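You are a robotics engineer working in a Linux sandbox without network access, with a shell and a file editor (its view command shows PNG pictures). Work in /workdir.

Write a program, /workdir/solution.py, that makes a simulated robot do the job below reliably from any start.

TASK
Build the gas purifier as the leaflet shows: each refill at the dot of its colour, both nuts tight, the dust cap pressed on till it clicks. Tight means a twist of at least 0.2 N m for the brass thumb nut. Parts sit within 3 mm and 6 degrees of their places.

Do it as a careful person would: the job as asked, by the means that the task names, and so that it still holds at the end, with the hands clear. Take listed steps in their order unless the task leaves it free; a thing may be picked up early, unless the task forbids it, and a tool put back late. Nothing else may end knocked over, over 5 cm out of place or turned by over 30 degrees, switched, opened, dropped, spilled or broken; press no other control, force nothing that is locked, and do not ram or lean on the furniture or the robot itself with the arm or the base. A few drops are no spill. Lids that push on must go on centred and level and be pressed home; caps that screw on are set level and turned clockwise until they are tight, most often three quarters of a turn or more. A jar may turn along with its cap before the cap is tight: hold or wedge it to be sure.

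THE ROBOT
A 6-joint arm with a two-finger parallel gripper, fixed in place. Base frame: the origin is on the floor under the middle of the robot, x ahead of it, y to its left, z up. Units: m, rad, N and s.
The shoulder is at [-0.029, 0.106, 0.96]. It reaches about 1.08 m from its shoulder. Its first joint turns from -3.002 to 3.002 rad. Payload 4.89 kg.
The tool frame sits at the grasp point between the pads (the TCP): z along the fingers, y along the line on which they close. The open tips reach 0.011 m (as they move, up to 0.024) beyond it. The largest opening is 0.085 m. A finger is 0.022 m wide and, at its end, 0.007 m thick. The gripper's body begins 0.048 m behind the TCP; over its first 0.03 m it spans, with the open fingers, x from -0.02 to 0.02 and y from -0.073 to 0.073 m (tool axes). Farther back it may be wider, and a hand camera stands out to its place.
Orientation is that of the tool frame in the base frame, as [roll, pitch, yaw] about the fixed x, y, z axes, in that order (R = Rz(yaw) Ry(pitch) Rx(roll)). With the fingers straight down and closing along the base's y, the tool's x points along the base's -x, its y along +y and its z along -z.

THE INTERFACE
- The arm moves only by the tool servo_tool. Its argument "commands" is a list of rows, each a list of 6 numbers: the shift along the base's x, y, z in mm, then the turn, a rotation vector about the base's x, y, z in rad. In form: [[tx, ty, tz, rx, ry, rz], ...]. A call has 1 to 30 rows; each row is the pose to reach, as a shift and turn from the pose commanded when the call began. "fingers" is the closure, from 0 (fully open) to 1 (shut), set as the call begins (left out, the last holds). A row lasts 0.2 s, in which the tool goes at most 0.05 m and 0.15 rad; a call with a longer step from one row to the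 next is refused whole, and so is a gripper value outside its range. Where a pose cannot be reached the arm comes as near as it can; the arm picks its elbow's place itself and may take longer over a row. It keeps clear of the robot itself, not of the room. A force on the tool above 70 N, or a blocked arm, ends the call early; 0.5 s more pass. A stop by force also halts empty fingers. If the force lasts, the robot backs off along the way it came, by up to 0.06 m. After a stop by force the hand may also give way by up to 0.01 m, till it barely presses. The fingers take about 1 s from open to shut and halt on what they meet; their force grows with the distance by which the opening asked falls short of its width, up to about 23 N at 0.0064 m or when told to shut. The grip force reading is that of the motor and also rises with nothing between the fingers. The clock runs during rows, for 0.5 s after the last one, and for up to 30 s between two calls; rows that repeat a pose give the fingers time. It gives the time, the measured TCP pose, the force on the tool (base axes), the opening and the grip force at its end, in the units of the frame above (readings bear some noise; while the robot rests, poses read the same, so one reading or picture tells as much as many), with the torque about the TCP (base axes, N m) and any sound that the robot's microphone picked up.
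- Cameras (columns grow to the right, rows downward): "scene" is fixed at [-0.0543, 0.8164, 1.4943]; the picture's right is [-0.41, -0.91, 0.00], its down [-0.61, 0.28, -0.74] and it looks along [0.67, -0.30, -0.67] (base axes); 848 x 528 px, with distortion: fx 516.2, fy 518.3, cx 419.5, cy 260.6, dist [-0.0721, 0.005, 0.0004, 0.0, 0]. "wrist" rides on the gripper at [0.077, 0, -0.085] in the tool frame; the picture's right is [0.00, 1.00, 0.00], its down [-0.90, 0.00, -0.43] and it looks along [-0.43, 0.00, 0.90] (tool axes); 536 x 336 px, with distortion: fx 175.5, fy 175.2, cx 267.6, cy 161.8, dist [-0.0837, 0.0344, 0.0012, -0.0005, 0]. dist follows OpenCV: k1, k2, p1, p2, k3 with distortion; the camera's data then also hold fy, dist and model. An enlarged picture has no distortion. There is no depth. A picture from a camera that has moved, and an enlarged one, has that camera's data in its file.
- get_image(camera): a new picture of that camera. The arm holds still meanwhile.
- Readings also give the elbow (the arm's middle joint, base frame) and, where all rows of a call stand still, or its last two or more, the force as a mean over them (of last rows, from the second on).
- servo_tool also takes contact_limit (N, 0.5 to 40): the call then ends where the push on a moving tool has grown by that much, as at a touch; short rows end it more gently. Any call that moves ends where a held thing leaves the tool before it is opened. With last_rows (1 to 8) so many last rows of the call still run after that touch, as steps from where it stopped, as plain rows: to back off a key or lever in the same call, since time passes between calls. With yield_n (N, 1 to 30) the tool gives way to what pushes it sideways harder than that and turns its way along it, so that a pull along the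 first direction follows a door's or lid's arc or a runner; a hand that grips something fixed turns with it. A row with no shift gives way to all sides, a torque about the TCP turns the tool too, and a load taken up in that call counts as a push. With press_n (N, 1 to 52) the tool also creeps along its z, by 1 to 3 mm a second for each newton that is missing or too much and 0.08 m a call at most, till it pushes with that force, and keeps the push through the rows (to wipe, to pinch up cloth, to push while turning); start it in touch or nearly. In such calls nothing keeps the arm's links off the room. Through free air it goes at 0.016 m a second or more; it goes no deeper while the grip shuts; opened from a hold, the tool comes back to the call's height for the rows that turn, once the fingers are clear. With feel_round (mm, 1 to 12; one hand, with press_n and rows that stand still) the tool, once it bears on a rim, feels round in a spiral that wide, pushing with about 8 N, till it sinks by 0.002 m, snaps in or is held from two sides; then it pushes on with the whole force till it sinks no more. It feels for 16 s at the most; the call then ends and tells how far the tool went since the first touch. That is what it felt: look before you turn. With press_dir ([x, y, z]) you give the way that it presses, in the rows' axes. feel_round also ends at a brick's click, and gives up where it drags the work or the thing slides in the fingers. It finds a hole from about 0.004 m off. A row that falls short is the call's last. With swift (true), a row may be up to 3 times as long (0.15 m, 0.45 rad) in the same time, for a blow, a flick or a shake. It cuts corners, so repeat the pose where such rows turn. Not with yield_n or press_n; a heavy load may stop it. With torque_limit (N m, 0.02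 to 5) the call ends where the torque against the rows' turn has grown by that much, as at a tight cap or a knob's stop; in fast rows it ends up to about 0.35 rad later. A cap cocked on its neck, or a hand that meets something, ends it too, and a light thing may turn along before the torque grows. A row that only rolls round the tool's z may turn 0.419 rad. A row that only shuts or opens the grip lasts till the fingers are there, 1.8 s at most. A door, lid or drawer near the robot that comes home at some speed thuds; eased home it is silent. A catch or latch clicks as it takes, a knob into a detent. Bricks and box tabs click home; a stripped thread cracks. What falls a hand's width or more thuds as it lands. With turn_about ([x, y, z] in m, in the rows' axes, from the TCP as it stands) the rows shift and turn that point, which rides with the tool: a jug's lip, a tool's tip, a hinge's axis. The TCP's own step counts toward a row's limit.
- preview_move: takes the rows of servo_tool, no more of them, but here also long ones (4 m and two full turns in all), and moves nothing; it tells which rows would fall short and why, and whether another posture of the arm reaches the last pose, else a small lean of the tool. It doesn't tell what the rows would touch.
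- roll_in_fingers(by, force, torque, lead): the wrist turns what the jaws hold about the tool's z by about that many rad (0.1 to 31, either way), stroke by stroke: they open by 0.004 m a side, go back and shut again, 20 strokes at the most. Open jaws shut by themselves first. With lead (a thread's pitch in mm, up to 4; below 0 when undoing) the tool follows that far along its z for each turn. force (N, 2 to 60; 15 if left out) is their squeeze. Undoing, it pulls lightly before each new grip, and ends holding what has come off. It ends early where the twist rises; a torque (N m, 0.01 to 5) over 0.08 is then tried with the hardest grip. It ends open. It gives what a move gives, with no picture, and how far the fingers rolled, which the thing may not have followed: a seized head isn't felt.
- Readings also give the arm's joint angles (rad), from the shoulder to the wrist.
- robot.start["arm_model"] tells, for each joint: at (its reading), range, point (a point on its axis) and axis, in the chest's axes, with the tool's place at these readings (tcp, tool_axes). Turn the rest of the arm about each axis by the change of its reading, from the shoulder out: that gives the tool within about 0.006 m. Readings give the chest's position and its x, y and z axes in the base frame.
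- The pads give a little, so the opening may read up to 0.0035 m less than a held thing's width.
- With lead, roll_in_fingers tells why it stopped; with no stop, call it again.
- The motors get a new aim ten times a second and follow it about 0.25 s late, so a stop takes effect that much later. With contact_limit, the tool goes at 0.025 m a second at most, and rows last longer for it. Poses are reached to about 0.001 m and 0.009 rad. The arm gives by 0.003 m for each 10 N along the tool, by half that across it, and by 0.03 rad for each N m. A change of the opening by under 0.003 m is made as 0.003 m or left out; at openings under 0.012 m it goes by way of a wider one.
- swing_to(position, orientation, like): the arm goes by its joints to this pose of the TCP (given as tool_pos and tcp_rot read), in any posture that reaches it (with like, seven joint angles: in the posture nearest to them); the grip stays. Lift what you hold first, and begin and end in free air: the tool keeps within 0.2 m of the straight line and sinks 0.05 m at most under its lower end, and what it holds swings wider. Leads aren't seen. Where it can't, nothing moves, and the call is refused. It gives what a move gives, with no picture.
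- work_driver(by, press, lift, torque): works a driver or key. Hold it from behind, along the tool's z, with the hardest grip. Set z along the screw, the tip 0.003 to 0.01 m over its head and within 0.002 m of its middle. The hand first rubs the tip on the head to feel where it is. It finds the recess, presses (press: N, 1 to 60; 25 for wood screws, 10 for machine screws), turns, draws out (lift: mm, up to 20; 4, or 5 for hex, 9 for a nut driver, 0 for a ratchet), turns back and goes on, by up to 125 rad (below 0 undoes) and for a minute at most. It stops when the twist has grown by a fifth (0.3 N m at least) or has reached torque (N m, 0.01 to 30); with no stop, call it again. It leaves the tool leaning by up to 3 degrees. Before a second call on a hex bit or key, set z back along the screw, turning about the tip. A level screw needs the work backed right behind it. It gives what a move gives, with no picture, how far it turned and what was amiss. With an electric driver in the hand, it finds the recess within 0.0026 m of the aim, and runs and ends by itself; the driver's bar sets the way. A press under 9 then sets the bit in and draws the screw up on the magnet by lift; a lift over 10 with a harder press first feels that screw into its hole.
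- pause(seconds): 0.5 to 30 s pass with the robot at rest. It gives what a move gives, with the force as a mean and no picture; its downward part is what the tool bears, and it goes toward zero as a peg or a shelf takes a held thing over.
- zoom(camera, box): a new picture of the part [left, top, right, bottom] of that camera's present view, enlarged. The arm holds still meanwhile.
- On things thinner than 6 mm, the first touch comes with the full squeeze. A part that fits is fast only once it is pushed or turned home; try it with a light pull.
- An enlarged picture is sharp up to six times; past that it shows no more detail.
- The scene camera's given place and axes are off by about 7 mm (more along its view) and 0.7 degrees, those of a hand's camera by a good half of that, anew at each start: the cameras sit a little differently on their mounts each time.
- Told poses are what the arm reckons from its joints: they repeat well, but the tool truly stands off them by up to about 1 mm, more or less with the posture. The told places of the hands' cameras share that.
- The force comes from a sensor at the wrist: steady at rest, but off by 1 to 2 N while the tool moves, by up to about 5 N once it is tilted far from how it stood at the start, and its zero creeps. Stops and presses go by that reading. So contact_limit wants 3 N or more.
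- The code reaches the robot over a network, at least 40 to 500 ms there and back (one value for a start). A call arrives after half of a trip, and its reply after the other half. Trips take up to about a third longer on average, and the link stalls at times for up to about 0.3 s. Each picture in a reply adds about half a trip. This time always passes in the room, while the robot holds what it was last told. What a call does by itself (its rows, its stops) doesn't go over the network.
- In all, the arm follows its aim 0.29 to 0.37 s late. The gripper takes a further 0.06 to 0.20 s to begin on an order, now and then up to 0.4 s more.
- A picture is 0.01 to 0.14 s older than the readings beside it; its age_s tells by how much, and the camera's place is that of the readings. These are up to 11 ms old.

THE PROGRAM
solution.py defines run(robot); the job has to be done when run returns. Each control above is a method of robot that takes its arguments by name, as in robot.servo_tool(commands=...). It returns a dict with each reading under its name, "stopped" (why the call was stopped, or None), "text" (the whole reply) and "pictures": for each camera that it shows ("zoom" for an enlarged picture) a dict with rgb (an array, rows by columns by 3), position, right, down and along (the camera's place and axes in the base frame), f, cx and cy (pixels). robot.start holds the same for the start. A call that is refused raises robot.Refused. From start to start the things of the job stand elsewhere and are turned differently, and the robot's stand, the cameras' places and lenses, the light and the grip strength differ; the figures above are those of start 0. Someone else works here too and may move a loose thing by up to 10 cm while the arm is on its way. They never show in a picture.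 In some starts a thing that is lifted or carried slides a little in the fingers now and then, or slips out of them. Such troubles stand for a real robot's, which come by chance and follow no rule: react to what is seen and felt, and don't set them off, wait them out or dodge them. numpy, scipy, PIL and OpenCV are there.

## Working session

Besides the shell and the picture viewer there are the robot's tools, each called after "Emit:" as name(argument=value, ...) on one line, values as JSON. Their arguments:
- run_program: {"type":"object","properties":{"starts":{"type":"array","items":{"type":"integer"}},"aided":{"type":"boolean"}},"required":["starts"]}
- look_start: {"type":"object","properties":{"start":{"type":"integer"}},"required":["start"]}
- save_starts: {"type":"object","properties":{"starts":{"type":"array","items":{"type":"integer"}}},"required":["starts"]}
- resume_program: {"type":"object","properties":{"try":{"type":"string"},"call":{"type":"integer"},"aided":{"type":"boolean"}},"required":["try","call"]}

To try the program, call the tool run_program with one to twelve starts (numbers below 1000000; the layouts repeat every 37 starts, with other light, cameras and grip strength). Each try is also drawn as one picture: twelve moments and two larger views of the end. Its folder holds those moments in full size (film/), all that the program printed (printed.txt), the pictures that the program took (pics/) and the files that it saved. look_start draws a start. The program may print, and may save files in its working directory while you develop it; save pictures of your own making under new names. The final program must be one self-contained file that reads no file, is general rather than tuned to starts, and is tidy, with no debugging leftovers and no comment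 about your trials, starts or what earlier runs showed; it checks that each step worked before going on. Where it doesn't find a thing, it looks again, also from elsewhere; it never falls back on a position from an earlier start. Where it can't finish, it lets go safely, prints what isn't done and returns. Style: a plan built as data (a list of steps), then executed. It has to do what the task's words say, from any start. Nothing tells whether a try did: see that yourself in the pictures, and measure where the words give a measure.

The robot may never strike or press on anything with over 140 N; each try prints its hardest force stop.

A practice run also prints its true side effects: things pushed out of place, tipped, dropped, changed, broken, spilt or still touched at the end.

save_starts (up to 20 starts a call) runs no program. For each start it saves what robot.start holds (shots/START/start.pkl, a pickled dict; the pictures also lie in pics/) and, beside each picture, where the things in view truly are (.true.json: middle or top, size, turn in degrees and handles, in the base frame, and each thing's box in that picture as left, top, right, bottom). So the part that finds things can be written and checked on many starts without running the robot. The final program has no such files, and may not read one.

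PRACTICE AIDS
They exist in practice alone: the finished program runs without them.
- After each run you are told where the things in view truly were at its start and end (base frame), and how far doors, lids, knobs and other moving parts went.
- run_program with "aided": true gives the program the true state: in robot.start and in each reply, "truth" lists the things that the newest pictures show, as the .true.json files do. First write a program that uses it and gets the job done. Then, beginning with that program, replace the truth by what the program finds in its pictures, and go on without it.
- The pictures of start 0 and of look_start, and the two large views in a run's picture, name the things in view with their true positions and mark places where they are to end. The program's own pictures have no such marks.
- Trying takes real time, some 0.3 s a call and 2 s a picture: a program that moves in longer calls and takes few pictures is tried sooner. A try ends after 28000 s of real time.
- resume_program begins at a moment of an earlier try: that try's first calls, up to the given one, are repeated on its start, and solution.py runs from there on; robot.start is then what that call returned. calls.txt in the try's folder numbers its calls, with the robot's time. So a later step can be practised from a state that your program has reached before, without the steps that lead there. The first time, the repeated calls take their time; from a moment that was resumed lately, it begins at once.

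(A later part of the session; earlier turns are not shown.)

```bash
cd /workdir && cat src/10_geometry.py src/20_things.py src/30_arm.py
```

```text
"""Builds the gas purifier in the order of its leaflet.

The job is a list of steps (PLAN). For each step the part is found with the cameras, gripped,
measured in the fingers, set in place by sight and touch, and checked there.
"""
from dataclasses import dataclass, field
from functools import cached_property, lru_cache

import cv2
import numpy as np
from scipy import ndimage
from scipy.spatial import ConvexHull, KDTree
from scipy.spatial.transform import Rotation

MM = 0.001
DEG = np.pi / 180
X, Y, Z = np.eye(3)


class Trouble(Exception):
    """An action did not go as it should."""


# ---------------------------------------------------------------------------------------------
# Geometry
# ---------------------------------------------------------------------------------------------

def norm(v):
    return np.sqrt((v * v).sum(-1))


def unit(v):
    return v / (norm(v)[..., None] + 1e-12)


def cross(a, b):
    return a[..., [1, 2, 0]] * b[..., [2, 0, 1]] - a[..., [2, 0, 1]] * b[..., [1, 2, 0]]


def wrap(angle):
    return (angle + np.pi) % (2 * np.pi) - np.pi


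def heading(angle):
    return np.array([np.cos(angle), np.sin(angle), 0.0])


def bearing(v):
    return np.arctan2(v[1], v[0])


def angle_between(a, b):
    return np.arctan2(norm(cross(a, b)), a @ b)


def turn(vector):
    return cv2.Rodrigues(np.asarray(vector, float))[0]


def turn_vector(matrix):
    return Rotation.from_matrix(matrix).as_rotvec()


def swing(a, b):
    """The least turn that takes the direction a to b."""
    axis = cross(a, b)
    if norm(axis) < 1e-9:
        axis = cross(a, X if abs(a[0]) < 0.9 else Y)
    return turn(unit(axis) * angle_between(a, b))


def frame(origin=(0, 0, 0), axes=np.eye(3)):
    pose = np.eye(4)
    pose[:3, :3], pose[:3, 3] = axes, origin
    return pose


def axes_from(x, z):
    x = unit(x - z * (x @ z))
    return np.stack([x, cross(z, x), z], 1)


def inverse(pose):
    return frame(-pose[:3, 3] @ pose[:3, :3], pose[:3, :3].T)


def apply(pose, points):
    return np.asarray(points) @ pose[:3, :3].T + pose[:3, 3]


def shifted(pose, by):
    return frame(pose[:3, 3] + by, pose[:3, :3])


def turned(pose, rotation, about):
    return frame(about + rotation @ (pose[:3, 3] - about), rotation @ pose[:3, :3])


def circle(centre, radius, count=None):
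    """Points and tangents of a circle about the z axis."""
    angle = np.linspace(0, 2 * np.pi, count or int(np.clip(radius / (0.3 * MM), 16, 60)), False)
    cos, sin = np.cos(angle), np.sin(angle)
    return centre + radius * np.stack([cos, sin, 0 * cos], 1), np.stack([-sin, cos, 0 * cos], 1)


def line(start, end):
    """Points and tangents of a straight line."""
    count = int(np.clip(norm(end - start) / (2 * MM), 2, 40))
    points = start + ((np.arange(count) + 0.5) / count)[:, None] * (end - start)
    return points, np.tile(unit(end - start), (count, 1))


def slab(start, step, half):
    """Where the rays start + t * step enter and leave the range from -half to half."""
    step = np.where(np.abs(step) < 1e-9, 1e-9, step)
    a, b = (-half - start) / step, (half - start) / step
    return np.minimum(a, b), np.maximum(a, b)


class Box:
    """A box, given by its ranges in mm, turned about its middle."""

    def __init__(self, x, y, z, rotation=(0, 0, 0)):
        ranges = np.array([x, y, z]) * MM
        self.pose = frame(ranges.mean(1), turn(rotation))
        self.half = np.abs(ranges[:, 1] - ranges[:, 0]) / 2
        self.back = inverse(self.pose)
        self.corners = apply(self.pose, (np.indices((2, 2, 2)).reshape(3, 8).T * 2 - 1) * self.half)

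    def distance(self, points):
        out = np.abs(apply(self.back, points)) - self.half
        return norm(np.maximum(out, 0)) + np.minimum(out.max(-1), 0)

    def blocks(self, points, eye, margin):
        start = apply(self.back, points)
        enter, leave = slab(start, apply(self.back, eye) - start, self.half + margin)
        return np.minimum(leave.min(-1), 1) > np.maximum(enter.max(-1), 0)

    def edges(self, eye):
        return [line(self.corners[a], self.corners[a | bit])
                for a in range(8) for bit in (1, 2, 4) if not a & bit]

    def skin(self, spacing):
        grids = [np.linspace(-h, h, int(np.ceil(2 * h / spacing)) + 1) for h in self.half]
        points = np.stack(np.meshgrid(*grids), -1).reshape(-1, 3)
        return apply(self.pose, points[np.isclose(np.abs(points), self.half).any(1)])


class Tube:
    """An upright cylinder, with a bore or without; sizes in mm."""

    def __init__(self, radius, z, at=(0, 0), bore=0):
        self.radius, self.bore = radius * MM, bore * MM
        self.middle = np.array([*at, (z[0] + z[1]) / 2]) * MM
        self.half = (z[1] - z[0]) / 2 * MM
        self.corners = np.concatenate([circle(self.middle + s * self.half * Z, self.radius, 16)[0]
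                                       for s in (-1, 1)])

    def distance(self, points):
        local = points - self.middle
        out = np.stack([norm(local[..., :2]) - self.radius, np.abs(local[..., 2]) - self.half], -1)
        return norm(np.maximum(out, 0)) + np.minimum(out.max(-1), 0)

    def blocks(self, points, eye, margin):
        start, step = points - self.middle, eye - points
        speed = (step[:, :2] ** 2).sum(1) + 1e-12
        nearest = -(start[:, :2] * step[:, :2]).sum(1) / speed
        miss = norm(start[:, :2] + nearest[:, None] * step[:, :2])

        def within(radius):
            width = np.sqrt(np.maximum(radius ** 2 - miss ** 2, 0) / speed)
            return nearest - width, nearest + width

        enter, leave = slab(start[:, 2], step[:, 2], self.half + margin)
        near, far = within(self.radius + margin)
        enter, leave = np.maximum(np.maximum(enter, near), 0), np.minimum(np.minimum(leave, far), 1)
        near, far = within(max(self.bore - margin, 0) if self.bore else 0)
        return (leave > enter) & ((enter < near) | (leave > far))

    def edges(self, eye):
        ends = [self.middle - self.half * Z, self.middle + self.half * Z]
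        found = [circle(end, r) for end in ends for r in (self.radius, self.bore) if r]
        level = (eye - self.middle) * [1, 1, 0]
        if norm(level) > 1.05 * self.radius:
            for side in (-1, 1):
                angle = bearing(level) + side * np.arccos(self.radius / norm(level))
                found.append(line(*(end + self.radius * heading(angle) for end in ends)))
        return found

    def skin(self, spacing):
        heights = np.linspace(-self.half, self.half, int(np.ceil(2 * self.half / spacing)) + 1)
        count = int(2 * np.pi * self.radius / spacing) + 6
        return np.concatenate([circle(self.middle + z * Z, self.radius, count)[0] for z in heights])



# ---------------------------------------------------------------------------------------------
# The things on the bench
# ---------------------------------------------------------------------------------------------

def ramp(value, low, high):
    return np.clip((value - low) / (high - low), 0, 1)


def hue(angle, spread, weakest, strongest=9):
    """A rule that rates a pixel by the angle and the strength of its redness and blueness."""
    def rule(light, red, blue):
        off, strength = np.abs(wrap(np.arctan2(blue, red) - angle * DEG)) / DEG, np.hypot(red, blue)
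        return (ramp(off, 1.3 * spread, 0.7 * spread) * ramp(strength, 0.7 * weakest, 1.3 * weakest)
                * ramp(strength, 1.15 * strongest, 0.85 * strongest))
    return rule


BLUE, GREEN, TEAL, RED = hue(122, 22, 0.35), hue(215, 20, 0.33), hue(170, 18, 0.35), hue(-6, 18, 0.35)
BRONZE, BRASS, YELLOW = hue(-45, 28, 0.09, 0.42), hue(-70, 16, 0.36, 0.92), hue(-82, 12, 0.82)


def black_tint(light, red, blue):
    return ramp(light, -0.8, -1.15) * ramp(np.hypot(red, blue - 0.07), 0.25, 0.12)


def glass_tint(light, red, blue):
    return ramp(-red - 0.55 * blue, 0.025, 0.075) * ramp(np.hypot(red, blue), 0.3, 0.2)


def steel_tint(light, red, blue):
    return ramp(light, -0.8, -0.4) * ramp(blue, 0.015, 0.045) * ramp(np.hypot(red, blue), 0.2, 0.13)




@dataclass(frozen=True)
class Hold:
    """How a part is gripped from above, in mm and degrees."""
    width: float
    pinch: float            # the height on its axis that lies between the pads
    bite: float             # how far the fingertips reach past that
    tilt: float             # how far the hand may lean
    top: float              # the height at which the fingertips feel its top,
    gap: float = 13         # with this opening between them
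    give: float = 0         # how much wider it is before it is squeezed


@dataclass(eq=False)
class Kind:
    """A sort of thing. Its frame has the origin under its middle and z upward, as it is built in."""
    name: str
    solids: list
    hold: Hold = None
    tint: object = None
    body: tuple = None      # radius and range of the cylinder that bears the tint, in mm
    skirt: float = 0        # how far the thing goes on below that cylinder, in mm
    drawn: list = None
    marks: list = ()
    channels: np.ndarray = field(default_factory=lambda: np.eye(3) / np.sqrt(3))
    clear: bool = False
    either_end: bool = False
    round: bool = True

    @cached_property
    def corners(self):
        return np.concatenate([solid.corners for solid in self.solids])

    @cached_property
    def middle(self):
        return (self.corners.min(0) + self.corners.max(0)) / 2

    @cached_property
    def extent(self):
        return norm(self.corners - self.middle).max()

    @cached_property
    def height(self):
        return self.corners[:, 2].max()

    @cached_property
    def axis(self):
        return Z if self.round else X

    @cached_property
    def centre(self):
        """The middle of the tinted body."""
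        return self.middle + (np.mean(self.body[1:]) * MM - self.middle @ self.axis) * self.axis

    @cached_property
    def skin(self):
        return np.concatenate([solid.skin(5 * MM) for solid in self.solids])

    def distance(self, points):
        return np.min([solid.distance(points) for solid in self.solids], 0)

    def edges(self, eye):
        solids = self.solids if self.drawn is None else self.drawn
        return [edge for solid in solids for edge in solid.edges(eye)] + list(self.marks)


@dataclass(eq=False)
class Thing:
    kind: Kind
    pose: np.ndarray
    built_in: bool = False

    @property
    def middle(self):
        return apply(self.pose, self.kind.middle)

    @property
    def corners(self):
        return apply(self.pose, self.kind.corners)

    @property
    def upright(self):
        return (abs(self.pose[2, 2]) if self.kind.either_end else self.pose[2, 2]) > 0.85

    def near_line(self, other, eye):
        ray = unit(other.middle - eye)
        return norm(cross(self.middle - eye, ray)) < self.kind.extent + other.kind.extent


def rim(x, y, z, radius):
    return circle(np.array([x, y, z]) * MM, radius * MM, 40)


PLATE, BOSS_TOP, SPIGOT_TOP, STUD_TOP = 26, 40, 61, 175
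COLUMNS, ROW, PORT = (-60, 0, 60), 34, (92, 2)
DOTS = np.array([(x, 0, PLATE) for x in COLUMNS]) * MM
POSTS = [solid for x in (-108, 108)
         for solid in (Tube(6, (PLATE, 146), (x, ROW)), Tube(3, (146, STUD_TOP), (x, ROW)))]
BOSSES = [solid for x in COLUMNS for solid in (Tube(13.7, (PLATE, BOSS_TOP - 2), (x, ROW)),
                                               Tube(4, (BOSS_TOP - 2, SPIGOT_TOP), (x, ROW)))]
BASE = Kind("base", [Box((-124, 124), (-12, 74), (0, PLATE)), Tube(6, (PLATE, 42), PORT),
                     Box((-141, -124), (24, 38), (5, 19)), *POSTS, *BOSSES],
            drawn=[], marks=[rim(x, 0, PLATE, 6.75) for x in COLUMNS], round=False)

CAP = Kind("dust cap", [Tube(7.5, (0, 15))], Hold(15, 10, 5, 15, 15, 0), YELLOW, (7.5, 0, 16))
RING = Kind("seal ring", [Tube(20, (0, 5), bore=14.5)], Hold(18.5, 2.5, 2.3, 0, 5, give=21), RED, (20, 0, 5), either_end=True)
HOLDER = Kind("ring holder", [Tube(17, (-7, 0)), Tube(13.5, (0, 4))])
FRIT = Kind("frit", [Tube(12.4, (0, 9), bore=4.2)], Hold(24.5, 5, 3.5, 5, 9), BRONZE, (12.4, 0, 9),
            drawn=[Tube(12.4, (0.8, 8.2), bore=4.2)], either_end=True)
REFILLS = [Kind(f"{colour} refill", [Tube(12, (0, 69)), Tube(10, (69, 72))], Hold(24, 58, 12, 15, 72), tint, (12, 14, 72), 14,
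                drawn=[Tube(12, (0, 14)), Tube(12, (14, 68.7))], marks=[rim(0, 0, 72, 10)])
           for colour, tint in (("blue", BLUE), ("green", GREEN), ("black", black_tint))]
SLEEVE = Kind("sleeve", [Tube(18, (0, 102.5), bore=15)], Hold(35.5, 88, 12, 15, 102, 28), glass_tint, (18, 0, 102.5),
              drawn=[Tube(18, (0.8, 101.7), bore=15.3)], channels=np.array([(0.4, 0.4, 0.4), (-2.2, 3.4, -1.2)]).T,
              clear=True, either_end=True)
HEAD = Kind("sleeve head", [Tube(14, (0, 8)), Tube(18, (8, 20)), Tube(2, (20, 28))], Hold(35.5, 14, 4, 5, 20),
            steel_tint, (18, 8, 20), 3, drawn=[Tube(18, (8, 20))])
BAR = Kind("clamp bar", [Box((-122, 122), (-16, 16), (0, 12))], Hold(32, 6, 4, 0, 12), TEAL, (16, -122, 122),
           marks=[rim(x, 0, 12, 3.25 if abs(x) > 100 else 4.6) for x in (-108, *COLUMNS, 108)], round=False)
NUT = Kind("thumb nut", [Tube(6, (0, 4)), Tube(13.5, (4, 14), bore=3.4)], Hold(26.8, 9, 4, 0, 14), BRASS, (13.5, 4, 14),
           drawn=[Tube(13.45, (4.4, 13.9), bore=3.4)])

# ---------------------------------------------------------------------------------------------
# The arm and the hand
# ---------------------------------------------------------------------------------------------

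FULL_OPENING = 85 * MM
ROW_SHIFT, ROW_TURN = 48 * MM, 0.145
LINK_RADIUS = 48 * MM
FINGERS_AND_PALM = 11


def fingertip(opening):
    """How far the fingertips reach beyond the TCP."""
    return np.sqrt((57.15 * MM) ** 2 - (opening / 2 - 5.2 * MM) ** 2) - 32.4 * MM


def link(start, end, half_width):
    """A finger's link between two (y, z) points, in mm."""
    start, end = np.array(start), np.array(end)
    (y, z), half = (start + end) / 2, norm(end - start) / 2 + 4
    return Box((-half_width, half_width), (y - half, y + half), (z - 6, z + 6),
               bearing(end - start) * X)


@lru_cache(None)
def hand_solids(opening_mm):
    """The hand in the tool frame: fingers and palm first, then the body and the camera."""
    half, tip = opening_mm / 2, fingertip(opening_mm * MM) / MM
    knuckle_y, knuckle_z = (np.interp(opening_mm, (0, 38, 85), v)
                            for v in ((57, 62, 63.5), (-65, -75, -89)))
    solids = []
    for s in (-1, 1):
        solids += [Box((-11, 11), (s * half, s * (half + 7)), (tip - 38, tip)),
                   Box((-8, 8), (s * (half + 7), s * (half + 13.5)), (tip - 45, tip - 6)),
                   link((s * (half + 7.5), tip - 44), (s * (half + 26), tip - 50), 14),
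                   link((s * (half + 26), tip - 50), (s * knuckle_y, knuckle_z), 14),
                   link((s * 12.7, -79), (s * (half + 7.5), tip - 44), 19)]
    return solids + [Box((-15, 15), (-42, 42), (-103, -50)),
                     Tube(38, (-190, -103)),
                     Box((-55, -31), (-15, 15), (-123, -85)),
                     Box((34, 74), (-6, 6), (-121, -110), -25 * DEG * Y),
                     Box((68, 94), (-14, 14), (-114, -87), -25 * DEG * Y)]


@lru_cache(None)
def hand_corners(opening_mm):
    return np.concatenate([solid.corners for solid in hand_solids(opening_mm)])


class Linkage:
    """The arm's inverse kinematics, in the elbow-up posture in which it starts."""

    def __init__(self, start):
        model = start["arm_model"]
        point, across = np.array(model["point"]), np.array(model["axis"][1])

        def gap(a, b):
            return norm(cross(b - a, across))

        self.root = point[0] + start["chest position"]
        self.upper, self.fore = gap(point[1], point[3]), gap(point[3], point[4])
        self.offset, self.wrist = (point[5] - point[0]) @ across, abs((point[6] - point[5]) @ model["axis"][5])
        self.hand = abs((model["tcp"] - point[5]) @ model["axis"][6])
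        self.roll_limit = model["range"][6][1] - 0.1

    def solve(self, tool):
        """(first joint, last joint, points along the arm), or None where the pose is out of reach."""
        x, z = tool[:3, 0], tool[:3, 2]
        centre = tool[:3, 3] - self.hand * z - self.root
        if norm(centre[:2]) < 0.27:
            return None
        first = bearing(centre) - np.arcsin(self.offset / norm(centre[:2]))
        out, across = heading(first), heading(first + np.pi / 2)
        if abs(z @ across) > 0.9:
            return None
        pivot = unit(cross(z, across))
        wrist = centre - self.wrist * pivot - self.offset * across
        span = norm(wrist)
        last = np.arctan2(-x @ cross(z, pivot), -x @ pivot)
        if not 0.25 < span < self.upper + self.fore - 12 * MM or abs(last) > self.roll_limit:
            return None
        lean = np.arctan2(wrist @ out, wrist[2]) - np.arccos(
            (self.upper ** 2 + span ** 2 - self.fore ** 2) / (2 * self.upper * span))
        elbow = self.upper * (np.sin(lean) * out + np.cos(lean) * Z)
        knee = wrist + self.offset * across
        bones = [(elbow, wrist), (wrist - 0.02 * across, knee), (knee - 0.02 * pivot, centre),
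                 (centre - 0.02 * z, centre + 0.03 * z)]
        points = [a + (b - a) * np.arange(count + 1)[:, None] / count for (a, b), count in zip(bones, (16, 6, 5, 2))]
        return first, last, np.concatenate(points) + self.root

    def blend(self, start, end):
        """The straight way between two poses, as a function; the wrist keeps within its range."""
        leans = [swing(-Z, pose[:3, 2]) for pose in (start, end)]
        spins = [bearing(lean.T @ pose[:3, 0]) for lean, pose in zip(leans, (start, end))]
        spin = wrap(spins[1] - spins[0])
        a, b = self.solve(start), self.solve(end)
        if a and b:
            spin += 2 * np.pi * np.round((b[0] - a[0] - b[1] + a[1] - spin) / (2 * np.pi))
        lean_a, lean_b = (turn_vector(lean) for lean in leans)

        def at(s):
            axes = turn(lean_a + s * (lean_b - lean_a)) @ axes_from(heading(spins[0] + s * spin), -Z)
            return frame(start[:3, 3] + s * (end[:3, 3] - start[:3, 3]), axes)

        stages = [at(s)[:3, :3] for s in np.linspace(0, 1, 7)]
        fastest = max(norm(turn_vector(b @ a.T)) for a, b in zip(stages, stages[1:]))
        return at, norm(end[:3, 3] - start[:3, 3]), 6.1 * fastest

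    def rows(self, way, shift=ROW_SHIFT, rotation=ROW_TURN):
        """Poses along a list of waypoints, a row's length apart at most."""
        poses = []
        for start, end in zip(way, way[1:]):
            at, length, angle = self.blend(start, end)
            count = int(np.ceil(max(length / shift, angle / rotation) - 1e-6))
            poses += [at(k / count) for k in range(1, count + 1)]
        return poses or way[-1:]


class Arm:
    """Moves the robot and keeps its latest readings."""

    def __init__(self, robot):
        self.robot = robot
        self.linkage = Linkage(robot.start)
        self.clicks = 0
        self.read(robot.start)

    def read(self, reply):
        self.reply = reply
        self.tool = frame(reply["tool_pos"], Rotation.from_euler("xyz", reply["tcp_rot"]).as_matrix())
        self.opening = reply["opening"]
        self.force, self.torque = np.array(reply["contact_force"]), np.array(reply["torque"])
        sounds = " ".join(text for text in reply["text"].splitlines() if text.startswith("heard"))
        self.clicks += "snap" in sounds or "click" in sounds
        log("heard", sounds, only=bool(sounds))
        return reply["stopped"]

    def run_rows(self, poses, opening=None, **options):
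        """Goes through the poses; returns why it stopped early, or None."""
        if opening is not None:
            options["fingers"] = float(np.clip(1 - opening / FULL_OPENING, 0, 1))
        origin = self.tool
        for first in range(0, len(poses), 30):
            batch = poses[first:first + 30]
            commands = [[*((pose - origin)[:3, 3] / MM).tolist(),
                         *turn_vector(pose[:3, :3] @ origin[:3, :3].T).tolist()] for pose in batch]
            stopped = self.read(self.robot.servo_tool(commands=commands, **options))
            if stopped:
                return stopped
            origin = batch[-1]
        return None

    def move(self, *way, shift=ROW_SHIFT, rest=1, **options):
        poses = self.linkage.rows([self.tool, *way], shift)
        return self.run_rows(poses + poses[-1:] * rest, **options)

    def press(self, force, rows=6, circling=0.0, **options):
        """Pushes straight down with that force, on the spot or going round in a circle of that radius."""
        poses = [shifted(self.tool, circling * heading(k * np.pi / 4)) for k in range(rows)] + [self.tool] * 2
        return self.run_rows(poses, press_n=force, press_dir=[0, 0, -1], **options)

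    def set_fingers(self, opening):
        return self.run_rows([self.tool], opening)
```

```bash
cd /workdir && cat src/40_views.py src/45_fitting.py src/50_planning.py
```

```text
# ---------------------------------------------------------------------------------------------
# Pictures
# ---------------------------------------------------------------------------------------------

def camera_pose(picture):
    return frame(picture["position"], np.stack([picture[k] for k in ("right", "down", "along")], 1))


def pick_pixels(image, pixels):
    flat = np.ascontiguousarray(pixels.reshape(-1, 2), np.float32)
    rows = -(-len(flat) // 256)
    grid = np.resize(flat, (rows, 256, 2))
    values = cv2.remap(image, grid, None, cv2.INTER_LINEAR, borderMode=cv2.BORDER_REPLICATE)
    return values.reshape(rows * 256, -1)[:len(flat)].reshape(*pixels.shape[:-1], *image.shape[2:])


class View:
    """A picture without distortion, with the robot's pose at that time."""

    def __init__(self, camera, picture, tool, opening):
        self.camera, self.rgb, self.tool = camera, picture["rgb"], tool
        self.told, self.f = camera_pose(picture), picture["f"]
        if camera.name == "wrist":      # its place is taken from the tool's, by which the arm is steered
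            self.told[:3, 3] = tool[:3, 3] - self.told[:3, :3] @ inverse(camera.mount)[:3, 3]
        self.centre = np.array([picture["cx"], picture["cy"]])
        self.size = np.array(self.rgb.shape[1::-1])
        self.hand = hand_solids(round(opening / MM))
        self.tints = {}

    @property
    def pose(self):
        return self.told @ self.camera.pose

    @property
    def eye(self):
        return self.pose[:3, 3]

    def project(self, points):
        local = apply(inverse(self.pose), points)
        return self.centre + self.f * local[..., :2] / np.maximum(local[..., 2:], 1e-3)

    def rays(self, pixels):
        flat = (pixels - self.centre) / self.f
        return np.concatenate([flat, np.ones_like(flat[..., :1])], -1) @ self.pose[:3, :3].T

    def inside(self, pixels, border=1):
        return ((pixels >= border) & (pixels < self.size - 1 - border)).all(-1)

    def scale(self, point):
        """Pixels for each metre at that point."""
        return self.f / max(apply(inverse(self.pose), point)[2], 0.05)

    @cached_property
    def logs(self):
        return np.log(cv2.GaussianBlur(self.rgb.astype(np.float32), (0, 0), 0.8) + 12)

    @cached_property
    def colours(self):
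        """Lightness, redness and blueness, as logarithms and against the bench top."""
        red, green, blue = cv2.split(self.logs - self.camera.white.astype(np.float32))
        return green, red - green, blue - green

    def tint(self, rule):
        if rule not in self.tints:
            self.tints[rule] = rule(*self.colours).astype(np.float16)
        return self.tints[rule].astype(np.float32)

    @cached_property
    def clear(self):
        """1 where the fingers do not hide the bench."""
        mask = np.ones(self.rgb.shape[:2], np.uint8)
        for solid in self.hand[:FINGERS_AND_PALM]:
            corners = apply(self.tool, solid.corners)
            corners = corners[apply(inverse(self.pose), corners)[:, 2] > 5 * MM]
            if len(corners) > 2:
                hull = cv2.convexHull(np.clip(self.project(corners), -9999, 9999).astype(np.int32))
                cv2.fillConvexPoly(mask, hull, 0)
        return cv2.erode(mask, np.ones((9, 9), np.uint8))

    def shows(self, pixels):
        column, row = np.moveaxis(np.clip(pixels, 0, self.size - 1).astype(int), -1, 0)
        return self.inside(pixels) & (self.clear[row, column] > 0)


class Camera:
    """One of the two cameras. Its pose is how it truly sits against the place that it is told at."""

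    def __init__(self, arm, name):
        self.arm, self.name, self.lens = arm, name, arm.robot.start["pictures"][name]
        self.mount, self.size = camera_pose(self.lens), np.array(self.lens["rgb"].shape[1::-1])
        if name == "wrist":
            self.mount = inverse(arm.tool) @ self.mount
        self.pose = np.eye(4)
        self.balance(self.lens["rgb"])

    def balance(self, *pictures):
        """Takes the bright part of these pictures, which is the bench top, for white."""
        pixels = np.concatenate([rgb[::3, ::3].reshape(-1, 3) for rgb in pictures])
        self.white = np.log(np.median(pixels[pixels[:, 1] >= np.percentile(pixels[:, 1], 70)], 0) + 12.0)

    def shoot(self, points):
        """An enlarged picture that takes in the points."""
        told = self.arm.tool @ self.mount if self.name == "wrist" else self.mount
        local = apply(inverse(told @ self.pose), points)
        flat = local[:, :2] / np.maximum(local[:, 2:], 0.3 * norm(local)[:, None])
        square = np.minimum((flat ** 2).sum(1, keepdims=True), 2)
        flat *= 1 + self.lens["dist"][0] * square + self.lens["dist"][1] * square ** 2
        pixels = np.clip(flat * self.lens["f"] + [self.lens["cx"], self.lens["cy"]], 0, self.size)
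        low, high = pixels.min(0), pixels.max(0)
        return self.crop((low + high) / 2 / self.size, ((high - low) / self.size).max())

    def crop(self, middle, share):
        """An enlarged picture of that share of the field's width."""
        half = self.size * np.clip(share, 1 / 6, 0.98) / 2
        middle = np.clip(middle * self.size, half, self.size - half)
        box = np.rint(np.r_[middle - half, middle + half]).astype(int).tolist()
        return View(self, self.arm.robot.zoom(camera=self.name, box=box)["pictures"]["zoom"],
                    self.arm.tool, self.arm.opening)

    def tool_for(self, eye, side, tilt):
        """The tool's pose with the hand's camera at the eye and on that side, the fingers tilted away from it."""
        axes = axes_from(heading(side), -np.sin(tilt) * heading(side) - np.cos(tilt) * Z)
        return frame(eye - axes @ self.mount[:3, 3], axes)

# ---------------------------------------------------------------------------------------------
# Fitting a thing's edges to pictures
# ---------------------------------------------------------------------------------------------

@dataclass
class Edges:
    """Points on a thing's edges, and where a picture shows them."""
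    view: View
    thing: Thing
    points: np.ndarray
    normals: np.ndarray
    pixels: np.ndarray
    weights: np.ndarray

    def misses(self):
        shown = self.view.project(apply(self.thing.pose, self.points))
        return ((shown - self.pixels) * self.normals).sum(1)


def open_edges(view, thing, others):
    """The points and tangents of the thing's edges that nothing hides in this view."""
    eye = apply(inverse(thing.pose), view.eye)
    points, tangents = (np.concatenate(part) for part in zip(*thing.kind.edges(eye)))
    keep = view.inside(view.project(apply(thing.pose, points)), 4)
    blockers = [(thing.pose, thing.kind.solids, -0.15 * MM),
                (view.tool, view.hand[:FINGERS_AND_PALM], 1.5 * MM)]
    blockers += [(other.pose, other.kind.solids, 0.3 * MM) for other in others
                 if other is not thing and not other.kind.clear and other.near_line(thing, view.eye)]
    for pose, solids, margin in blockers:
        local, local_eye = apply(inverse(pose) @ thing.pose, points), apply(inverse(pose), view.eye)
        for solid in solids:
            keep &= ~solid.blocks(local, local_eye, margin)
    return points[keep], tangents[keep]


def find_edges(view, thing, reach, others=()):
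    """Looks across each edge of the thing, as far as the reach, for the step in the picture."""
    points, tangents = open_edges(view, thing, others)
    if len(points) < 4:
        return None
    pixels = view.project(apply(thing.pose, points))
    along = unit(view.project(apply(thing.pose, points + 0.1 * MM * tangents)) - pixels)
    normals = along[:, ::-1] * [1, -1]
    span = int(np.clip(reach * view.scale(thing.middle), 2, 40))
    steps = np.arange(-span - 2, span + 3.0)
    grid = (pixels[:, None, None] + steps[:, None, None] * normals[:, None, None]
            + np.arange(-3, 3.1, 1.5)[:, None] * along[:, None, None])
    profile = pick_pixels(view.logs, grid).mean(2) @ thing.kind.channels
    slope = norm(profile[:, 2:] - profile[:, :-2])
    inner, offsets = slope[:, 1:-1], steps[2:-2]
    peaks = (inner >= slope[:, :-2]) & (inner >= slope[:, 2:])
    best = np.argmax(peaks * np.minimum(inner, 0.25) * np.exp(-(offsets / span) ** 2), 1)
    row = np.arange(len(best))
    before, top, after = (slope[row, best + k] for k in range(3))
    offset = offsets[best] + np.clip((after - before) / (2 * (2 * top - before - after) + 1e-9), -1, 1)
    return Edges(view, thing, points, normals, pixels + offset[:, None] * normals,
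                 peaks[row, best] * ramp(top, 0.02, 0.12))


@dataclass
class Freedom:
    """How a pose may change in a fit: the spread of three shifts and of three turns about a point."""
    owner: object
    spread: tuple
    about: np.ndarray
    shift_axes: np.ndarray = field(default_factory=lambda: np.eye(3))
    turn_axes: np.ndarray = field(default_factory=lambda: np.eye(3))

    def __post_init__(self):
        self.first, self.free = self.owner.pose, np.flatnonzero(self.spread)

    def set(self, values):
        change = np.zeros(6)
        change[self.free] = values * np.take(self.spread, self.free)
        self.owner.pose = shifted(turned(self.first, turn(self.turn_axes @ change[3:]), self.about),
                                  self.shift_axes @ change[:3])


def solve(misses, freedoms, values, weigh, rounds=3):
    """Weighted least squares over the freedoms; their spreads hold what the data leave open."""
    cuts = np.cumsum([len(freedom.free) for freedom in freedoms])[:-1]

    def at(trial):
        for freedom, part in zip(freedoms, np.split(trial, cuts)):
            freedom.set(part)
        return misses()

    for _ in range(rounds):
        miss = at(values)
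        slopes = np.stack([(at(values + step) - miss) / 1e-3 for step in 1e-3 * np.eye(len(values))], 1)
        weighted = slopes.T * weigh(miss)
        values = values - np.linalg.solve(weighted @ slopes + np.eye(len(values)), weighted @ miss + values)
    at(values)
    return values


def fit(views, things, freedoms, reach, others=()):
    """Lays the things' edges on the pictures; returns the share of them that the pictures bear out."""
    values = np.zeros(sum(len(freedom.free) for freedom in freedoms))
    share = 0.0
    for span in (reach, reach, max(reach / 2, 0.8 * MM), max(reach / 4, 0.7 * MM), 0.6 * MM):
        found = [find_edges(view, thing, span, others) for view in views for thing in things]
        found = [edges for edges in found if edges]
        if not found:
            return 0.0
        weights = np.concatenate([edges.weights for edges in found])
        scales = np.concatenate([np.full(len(e.weights), e.view.scale(e.thing.middle)) for e in found])
        loose = np.maximum(0.4 * span * scales, 0.7)

        def misses():
            return np.concatenate([edges.misses() for edges in found])

        values = solve(misses, freedoms, values,
                       lambda miss: 0.3 * weights / (1 + (miss / loose) ** 2) ** 2 / loose ** 2)
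        share = float(np.mean(weights * (np.abs(misses()) < np.maximum(0.35 * MM * scales, 1.0))))
    return share



# ---------------------------------------------------------------------------------------------
# Choosing grips and ways
# ---------------------------------------------------------------------------------------------

FIELD_CORNER, FIELD_CELL = np.array([-87, -105, -222]) * MM, 3 * MM
PLAY = 5 * MM               # between each open finger and the part
AMPLE = 16 * MM             # more room than this is no better
CARRY_HEIGHT = 0.19         # above the bench top


@lru_cache(None)
def hand_field(opening_mm):
    points = FIELD_CORNER + FIELD_CELL * np.moveaxis(np.indices((74, 71, 94)), 0, -1)
    return np.min([solid.distance(points) for solid in hand_solids(opening_mm)], 0).astype(np.float32)


def hand_distance(opening, points):
    """The distance of points in the tool frame from the hand; exact up to 0.03 m."""
    cells = (points.reshape(-1, 3) - FIELD_CORNER) / FIELD_CELL
    field_ = hand_field(2 * round(opening / MM / 2))
    return ndimage.map_coordinates(field_, cells.T, order=1, mode="nearest").reshape(points.shape[:-1])


def open_width(kind):
    return (kind.hold.width + kind.hold.give) * MM + 2 * PLAY


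def top_grip(kind, tilt=0, higher=0, along=0):
    """The tool's pose in the part's frame, coming from its top; in degrees and mm."""
    hold = kind.hold
    axes = turn(tilt * DEG * Y) @ axes_from(X, -Z)
    pinch = np.array([along, 0, hold.pinch + higher]) * MM
    return frame(pinch - (fingertip(hold.width * MM) - hold.bite * MM) * axes[:, 2], axes)


def side_grip(kind, tilt, pinch, bite):
    """The tool's pose in the part's frame, with the pads' leading corners past its axis by the bite."""
    axes = turn(tilt * DEG * Y) @ axes_from(X, -Z)
    inward = np.sign(axes[0, 2]) * X
    corner = np.array([11 * MM * np.sign(np.round(axes[:, 0] @ inward, 3)), 0, fingertip(kind.hold.width * MM)])
    return frame(pinch * Z + bite * inward - axes @ corner, axes)


def top_grips(kind):
    """Grips from the part's top, each with its cost."""
    if not kind.round:
        return [(top_grip(kind, 0, higher, along), higher + abs(along) / 8)
                for higher in (0, 2.5, 4.5, 6.5) for along in (0, 15, -15, 30, -30)]
    return [(top_grip(kind, tilt, higher * kind.hold.bite), (tilt / 12) ** 2 + 7 * higher)
            for tilt in range(-kind.hold.tilt, kind.hold.tilt + 1, 5) for higher in (0, 0.6)]


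def side_grips(kind, tilts):
    """Grips across the part's side, each with its cost; the first tilt is the best."""
    deepest, length = min(kind.hold.width / 2 - 2.5, 12) * MM, (kind.body[2] - kind.body[1]) * MM
    return [(side_grip(kind, side * tilt, kind.centre[2] + along * length, share * deepest),
             abs(tilt - tilts[0]) / 15 + 4 * abs(along) + 4 * (1 - share))
            for tilt in tilts for side in (-1, 1) for along in (0, 0.2, -0.2) for share in (1, 0.55)]


def spins(kind, pose):
    """The poses that look the same as this one."""
    ends = [pose]
    if kind.either_end:
        ends.append(pose @ frame(kind.height * Z, turn(np.pi * X)))
    if not kind.round:
        return [end @ frame(axes=turn(angle * Z)) for end in ends for angle in (0, np.pi)]
    steep = abs(pose[2, 2]) > 0.85
    first = 0 if steep else bearing(pose[2, :3])
    angles = range(0, 360, 10) if steep else [side + roll for side in (0, 180) for roll in (0, 12, -12, 24, -24)]
    return [end @ frame(axes=turn((first + angle * DEG) * Z)) for end in ends for angle in angles]


def takes(part):
    """The poses from which grips on the part are reckoned. A leaning ring counts as flat, and is taken where it is level."""
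    if part.kind is not RING:
        return spins(part.kind, part.pose)
    flat = frame(np.r_[part.middle[:2], part.corners[:, 2].min()])
    return [pose for pose in spins(RING, flat) if abs(pose[:3, 1] @ part.pose[:3, 2]) < 0.13]


@dataclass
class Carry:
    """One grip on a part, from where it is taken to where it is let go."""
    taken: np.ndarray
    grip: np.ndarray
    left: np.ndarray


class Bench:
    """What stands on the bench, and which poses and ways that leaves free."""

    def __init__(self, linkage, top):
        self.linkage, self.top = linkage, top
        self.things = []
        self.failed = []        # the tool's poses in grips that have failed
        self.clutter = self.boards = self.holders = self.bare = np.zeros((0, 3))

    def add(self, thing):
        """Takes the thing in, and with it the points that were seen on it."""
        def apart(points, gap):
            return points[thing.kind.distance(apply(inverse(thing.pose), points)) > gap]

        self.things.append(thing)
        self.clutter, self.boards = apart(self.clutter, 13 * MM), apart(self.boards, 0)

    def forget(self, thing):
        self.things = [other for other in self.things if other is not thing]

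    def obstacles(self, but=None):
        skins = [apply(thing.pose, thing.kind.skin) for thing in self.things if thing is not but]
        return KDTree(np.concatenate([self.clutter, self.boards, self.holders, *skins]))

    def loose(self, kind):
        return [thing for thing in self.things if thing.kind is kind and not thing.built_in]

    def put_first(self, part):
        self.things.sort(key=lambda thing: thing is not part)

    def put_last(self, part):
        self.things.sort(key=lambda thing: thing is part)

    def free_places(self, part, tilt=0):
        """Poses of the part, tilted so far, on a few roomy bare spots within easy reach and away from the edge."""
        kind, obstacles, spots, found = part.kind, self.obstacles(part), self.bare, []
        sides = ConvexHull(spots[:, :2]).equations

        def inland(points):
            return -(points[:, :2] @ sides[:, :2].T + sides[:, 2]).max(1)

        gaps = KDTree(obstacles.data[obstacles.data[:, 2] > self.top + 1.5 * BOARD, :2]).query(spots[:, :2])[0]
        costs = (np.maximum(0.1 - gaps, 0) + 0.08 * norm(spots - part.middle) + np.maximum(0.06 - inland(spots), 0) / 2
                 + np.maximum(np.abs(norm((spots - self.linkage.root)[:, :2]) - 0.65) - 0.15, 0))
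        for spot in spots[np.argsort(costs)]:
            if len(found) < 5 and all(norm(spot - other) > 0.07 for other in found):
                found.append(spot)
        yaws = range(-60, 61, 20) if tilt else range(0, 360, 20)        # a lying part's top points to the robot
        rows = np.array([(*spot[:2], 0, bearing(self.linkage.root - spot) + yaw * DEG, tilt * DEG)
                         for spot in found for yaw in yaws])
        poses = [frame(centre - axes @ kind.centre, axes) for centre, axes in zip(*resting_poses(kind, rows, self.top))]
        poses = [pose for pose in poses if inland(apply(pose, kind.corners)).min() > -30 * MM
                 and obstacles.query(apply(pose, kind.skin), distance_upper_bound=6 * MM)[0].min() == np.inf]
        return [same for pose in poses for same in spins(kind, pose)] if tilt else poses

    def way_round(self, part):
        """A carry that stands the part upright on a bare spot or, failing that, lays it down there."""
        kind = part.kind
        if not kind.round:
            return self.best_carry(part, top_grips(kind), self.free_places(part))
        return (self.best_carry(part, top_grips(kind) + side_grips(kind, (45, 35, 55, 25, 62)), self.free_places(part))
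                or self.best_carry(part, side_grips(kind, (90, 75, 105, 60, 120, 45, 135)), self.free_places(part, 90)))

    def room(self, tool, opening, obstacles, beneath=0.3 * MM):
        """The room that hand and arm have in this pose; what lies farther beneath the hand is no matter."""
        hand, posture = apply(tool, hand_corners(round(opening / MM))), self.linkage.solve(tool)
        low, high = hand.min(0) - [AMPLE, AMPLE, beneath], hand.max(0) + AMPLE
        if low[2] < self.top or not posture:
            return -1.0
        near = obstacles.data[obstacles.data[:, 2] > low[2]]
        near = near[((near > low) & (near < high)).all(1)]
        arm = obstacles.query(posture[2], distance_upper_bound=LINK_RADIUS + AMPLE)[0]
        return min(hand_distance(opening, apply(inverse(tool), near)).min(initial=AMPLE),
                   np.minimum(arm, posture[2][:, 2] - self.top).min() - LINK_RADIUS)

    def strain(self, tool, opening, obstacles, rise, limit=np.inf):
        """How cramped it is to come to this pose and to leave it, along the fingers and upward."""
        ups = np.linspace(0, rise, int(rise / (22 * MM)) + 2)[:0:-1]
        way = [tool @ frame(-back * MM * Z) for back in (0, 15, 33, 52)]
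        way += [shifted(start, up * Z) for start in [tool] + way[-1:] * int(tool[2, 2] > -0.99) for up in ups]
        worst = 0
        for pose in way:
            room = self.room(pose, opening, obstacles)
            worst = max(worst, 10 * (1 - room / AMPLE) ** 2)
            if room < 1.5 * MM or worst >= limit:
                return np.inf
        return worst

    def easiest(self, part, poses, grip, obstacles, limit=np.inf, liking=lambda tool: 0):
        """Of these poses of the part in that grip, the least awkward and its cost, if that is under the limit."""
        options = [(0.1 * posture[1] ** 2 + 30 * tool[2, 1] ** 2 + liking(tool), pose) for pose in poses
                   if (tool := pose @ grip)[2, 2] < -0.45 and (posture := self.linkage.solve(tool))
                   and abs(posture[1]) < self.linkage.roll_limit - 0.2]
        best = None, np.inf
        for cost, pose in sorted(options, key=lambda pair: pair[0]):
            if cost < limit:
                rise = self.top + CARRY_HEIGHT - apply(pose, part.kind.corners)[:, 2].min()
                cost += self.strain(pose @ grip, open_width(part.kind), obstacles, rise, limit - cost)
            if cost < limit:
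                best, limit = (pose, cost), cost
        return best

    def wariness(self, tool):
        """The cost of a grip that is much like one that has failed."""
        return sum(6 * (tool[:3, 1] @ other[:3, 1]) ** 8 for other in self.failed if norm((tool - other)[:3, 3]) < 25 * MM)

    def best_carry(self, part, grips, places, liking=lambda tool: 0):
        """The least awkward of the grips with which the part can be taken and left at one of the places."""
        obstacles, best, limit = self.obstacles(part), None, np.inf
        for grip, cost in sorted(grips, key=lambda pair: pair[1]):
            if cost >= limit:
                break
            if hand_distance(open_width(part.kind), apply(inverse(grip), part.kind.skin)).min() < 2 * MM:
                continue
            taken, taking = self.easiest(part, takes(part), grip, obstacles, limit - cost, self.wariness)
            if taken is not None:
                left, leaving = self.easiest(part, places, grip, obstacles, limit - cost - taking, liking)
                if left is not None:
                    best, limit = Carry(taken, grip, left), cost + taking + leaving
                    best.cost = limit
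        return best

    def route(self, start, end, opening, load=None, grip=None):
        """Waypoints up, across and down, as low as leaves room; the load rides in the grip."""
        obstacles = self.obstacles(load)

        def lifted(tool, height):
            points = apply(tool, hand_corners(round(opening / MM)))
            if load:
                points = np.concatenate([points, apply(tool @ inverse(grip), load.kind.corners)])
            return shifted(tool, max(self.top + height - points[:, 2].min(), 0) * Z)

        def room(tool):
            gaps = load.kind.distance(apply(grip @ inverse(tool), obstacles.data)) if load else [1]
            return min(self.room(tool, opening, obstacles, 10 * MM), np.min(gaps))

        tight = [(0, None)]
        for height in CARRY_HEIGHT + np.array([0, 0.04, 0.08, 0.13, -0.04]):
            a, b = lifted(start, height), lifted(end, height)
            middle = self.linkage.blend(a, b)[0](0.5)
            outward = unit((middle[:3, 3] - self.linkage.root) * [1, 1, 0])
            for way in [a, b], *([a, shifted(middle, by * outward), b] for by in (-0.08, -0.18, 0.12)):
                tight.append((min(map(room, self.linkage.rows(way, 25 * MM, 0.2))), way))
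                if tight[-1][0] > 10 * MM:
                    return way + [end]
        way = max(tight, key=lambda pair: pair[0])[1]
        if way is None:
            raise Trouble("there is no free way for the arm")
        return way + [end]
```

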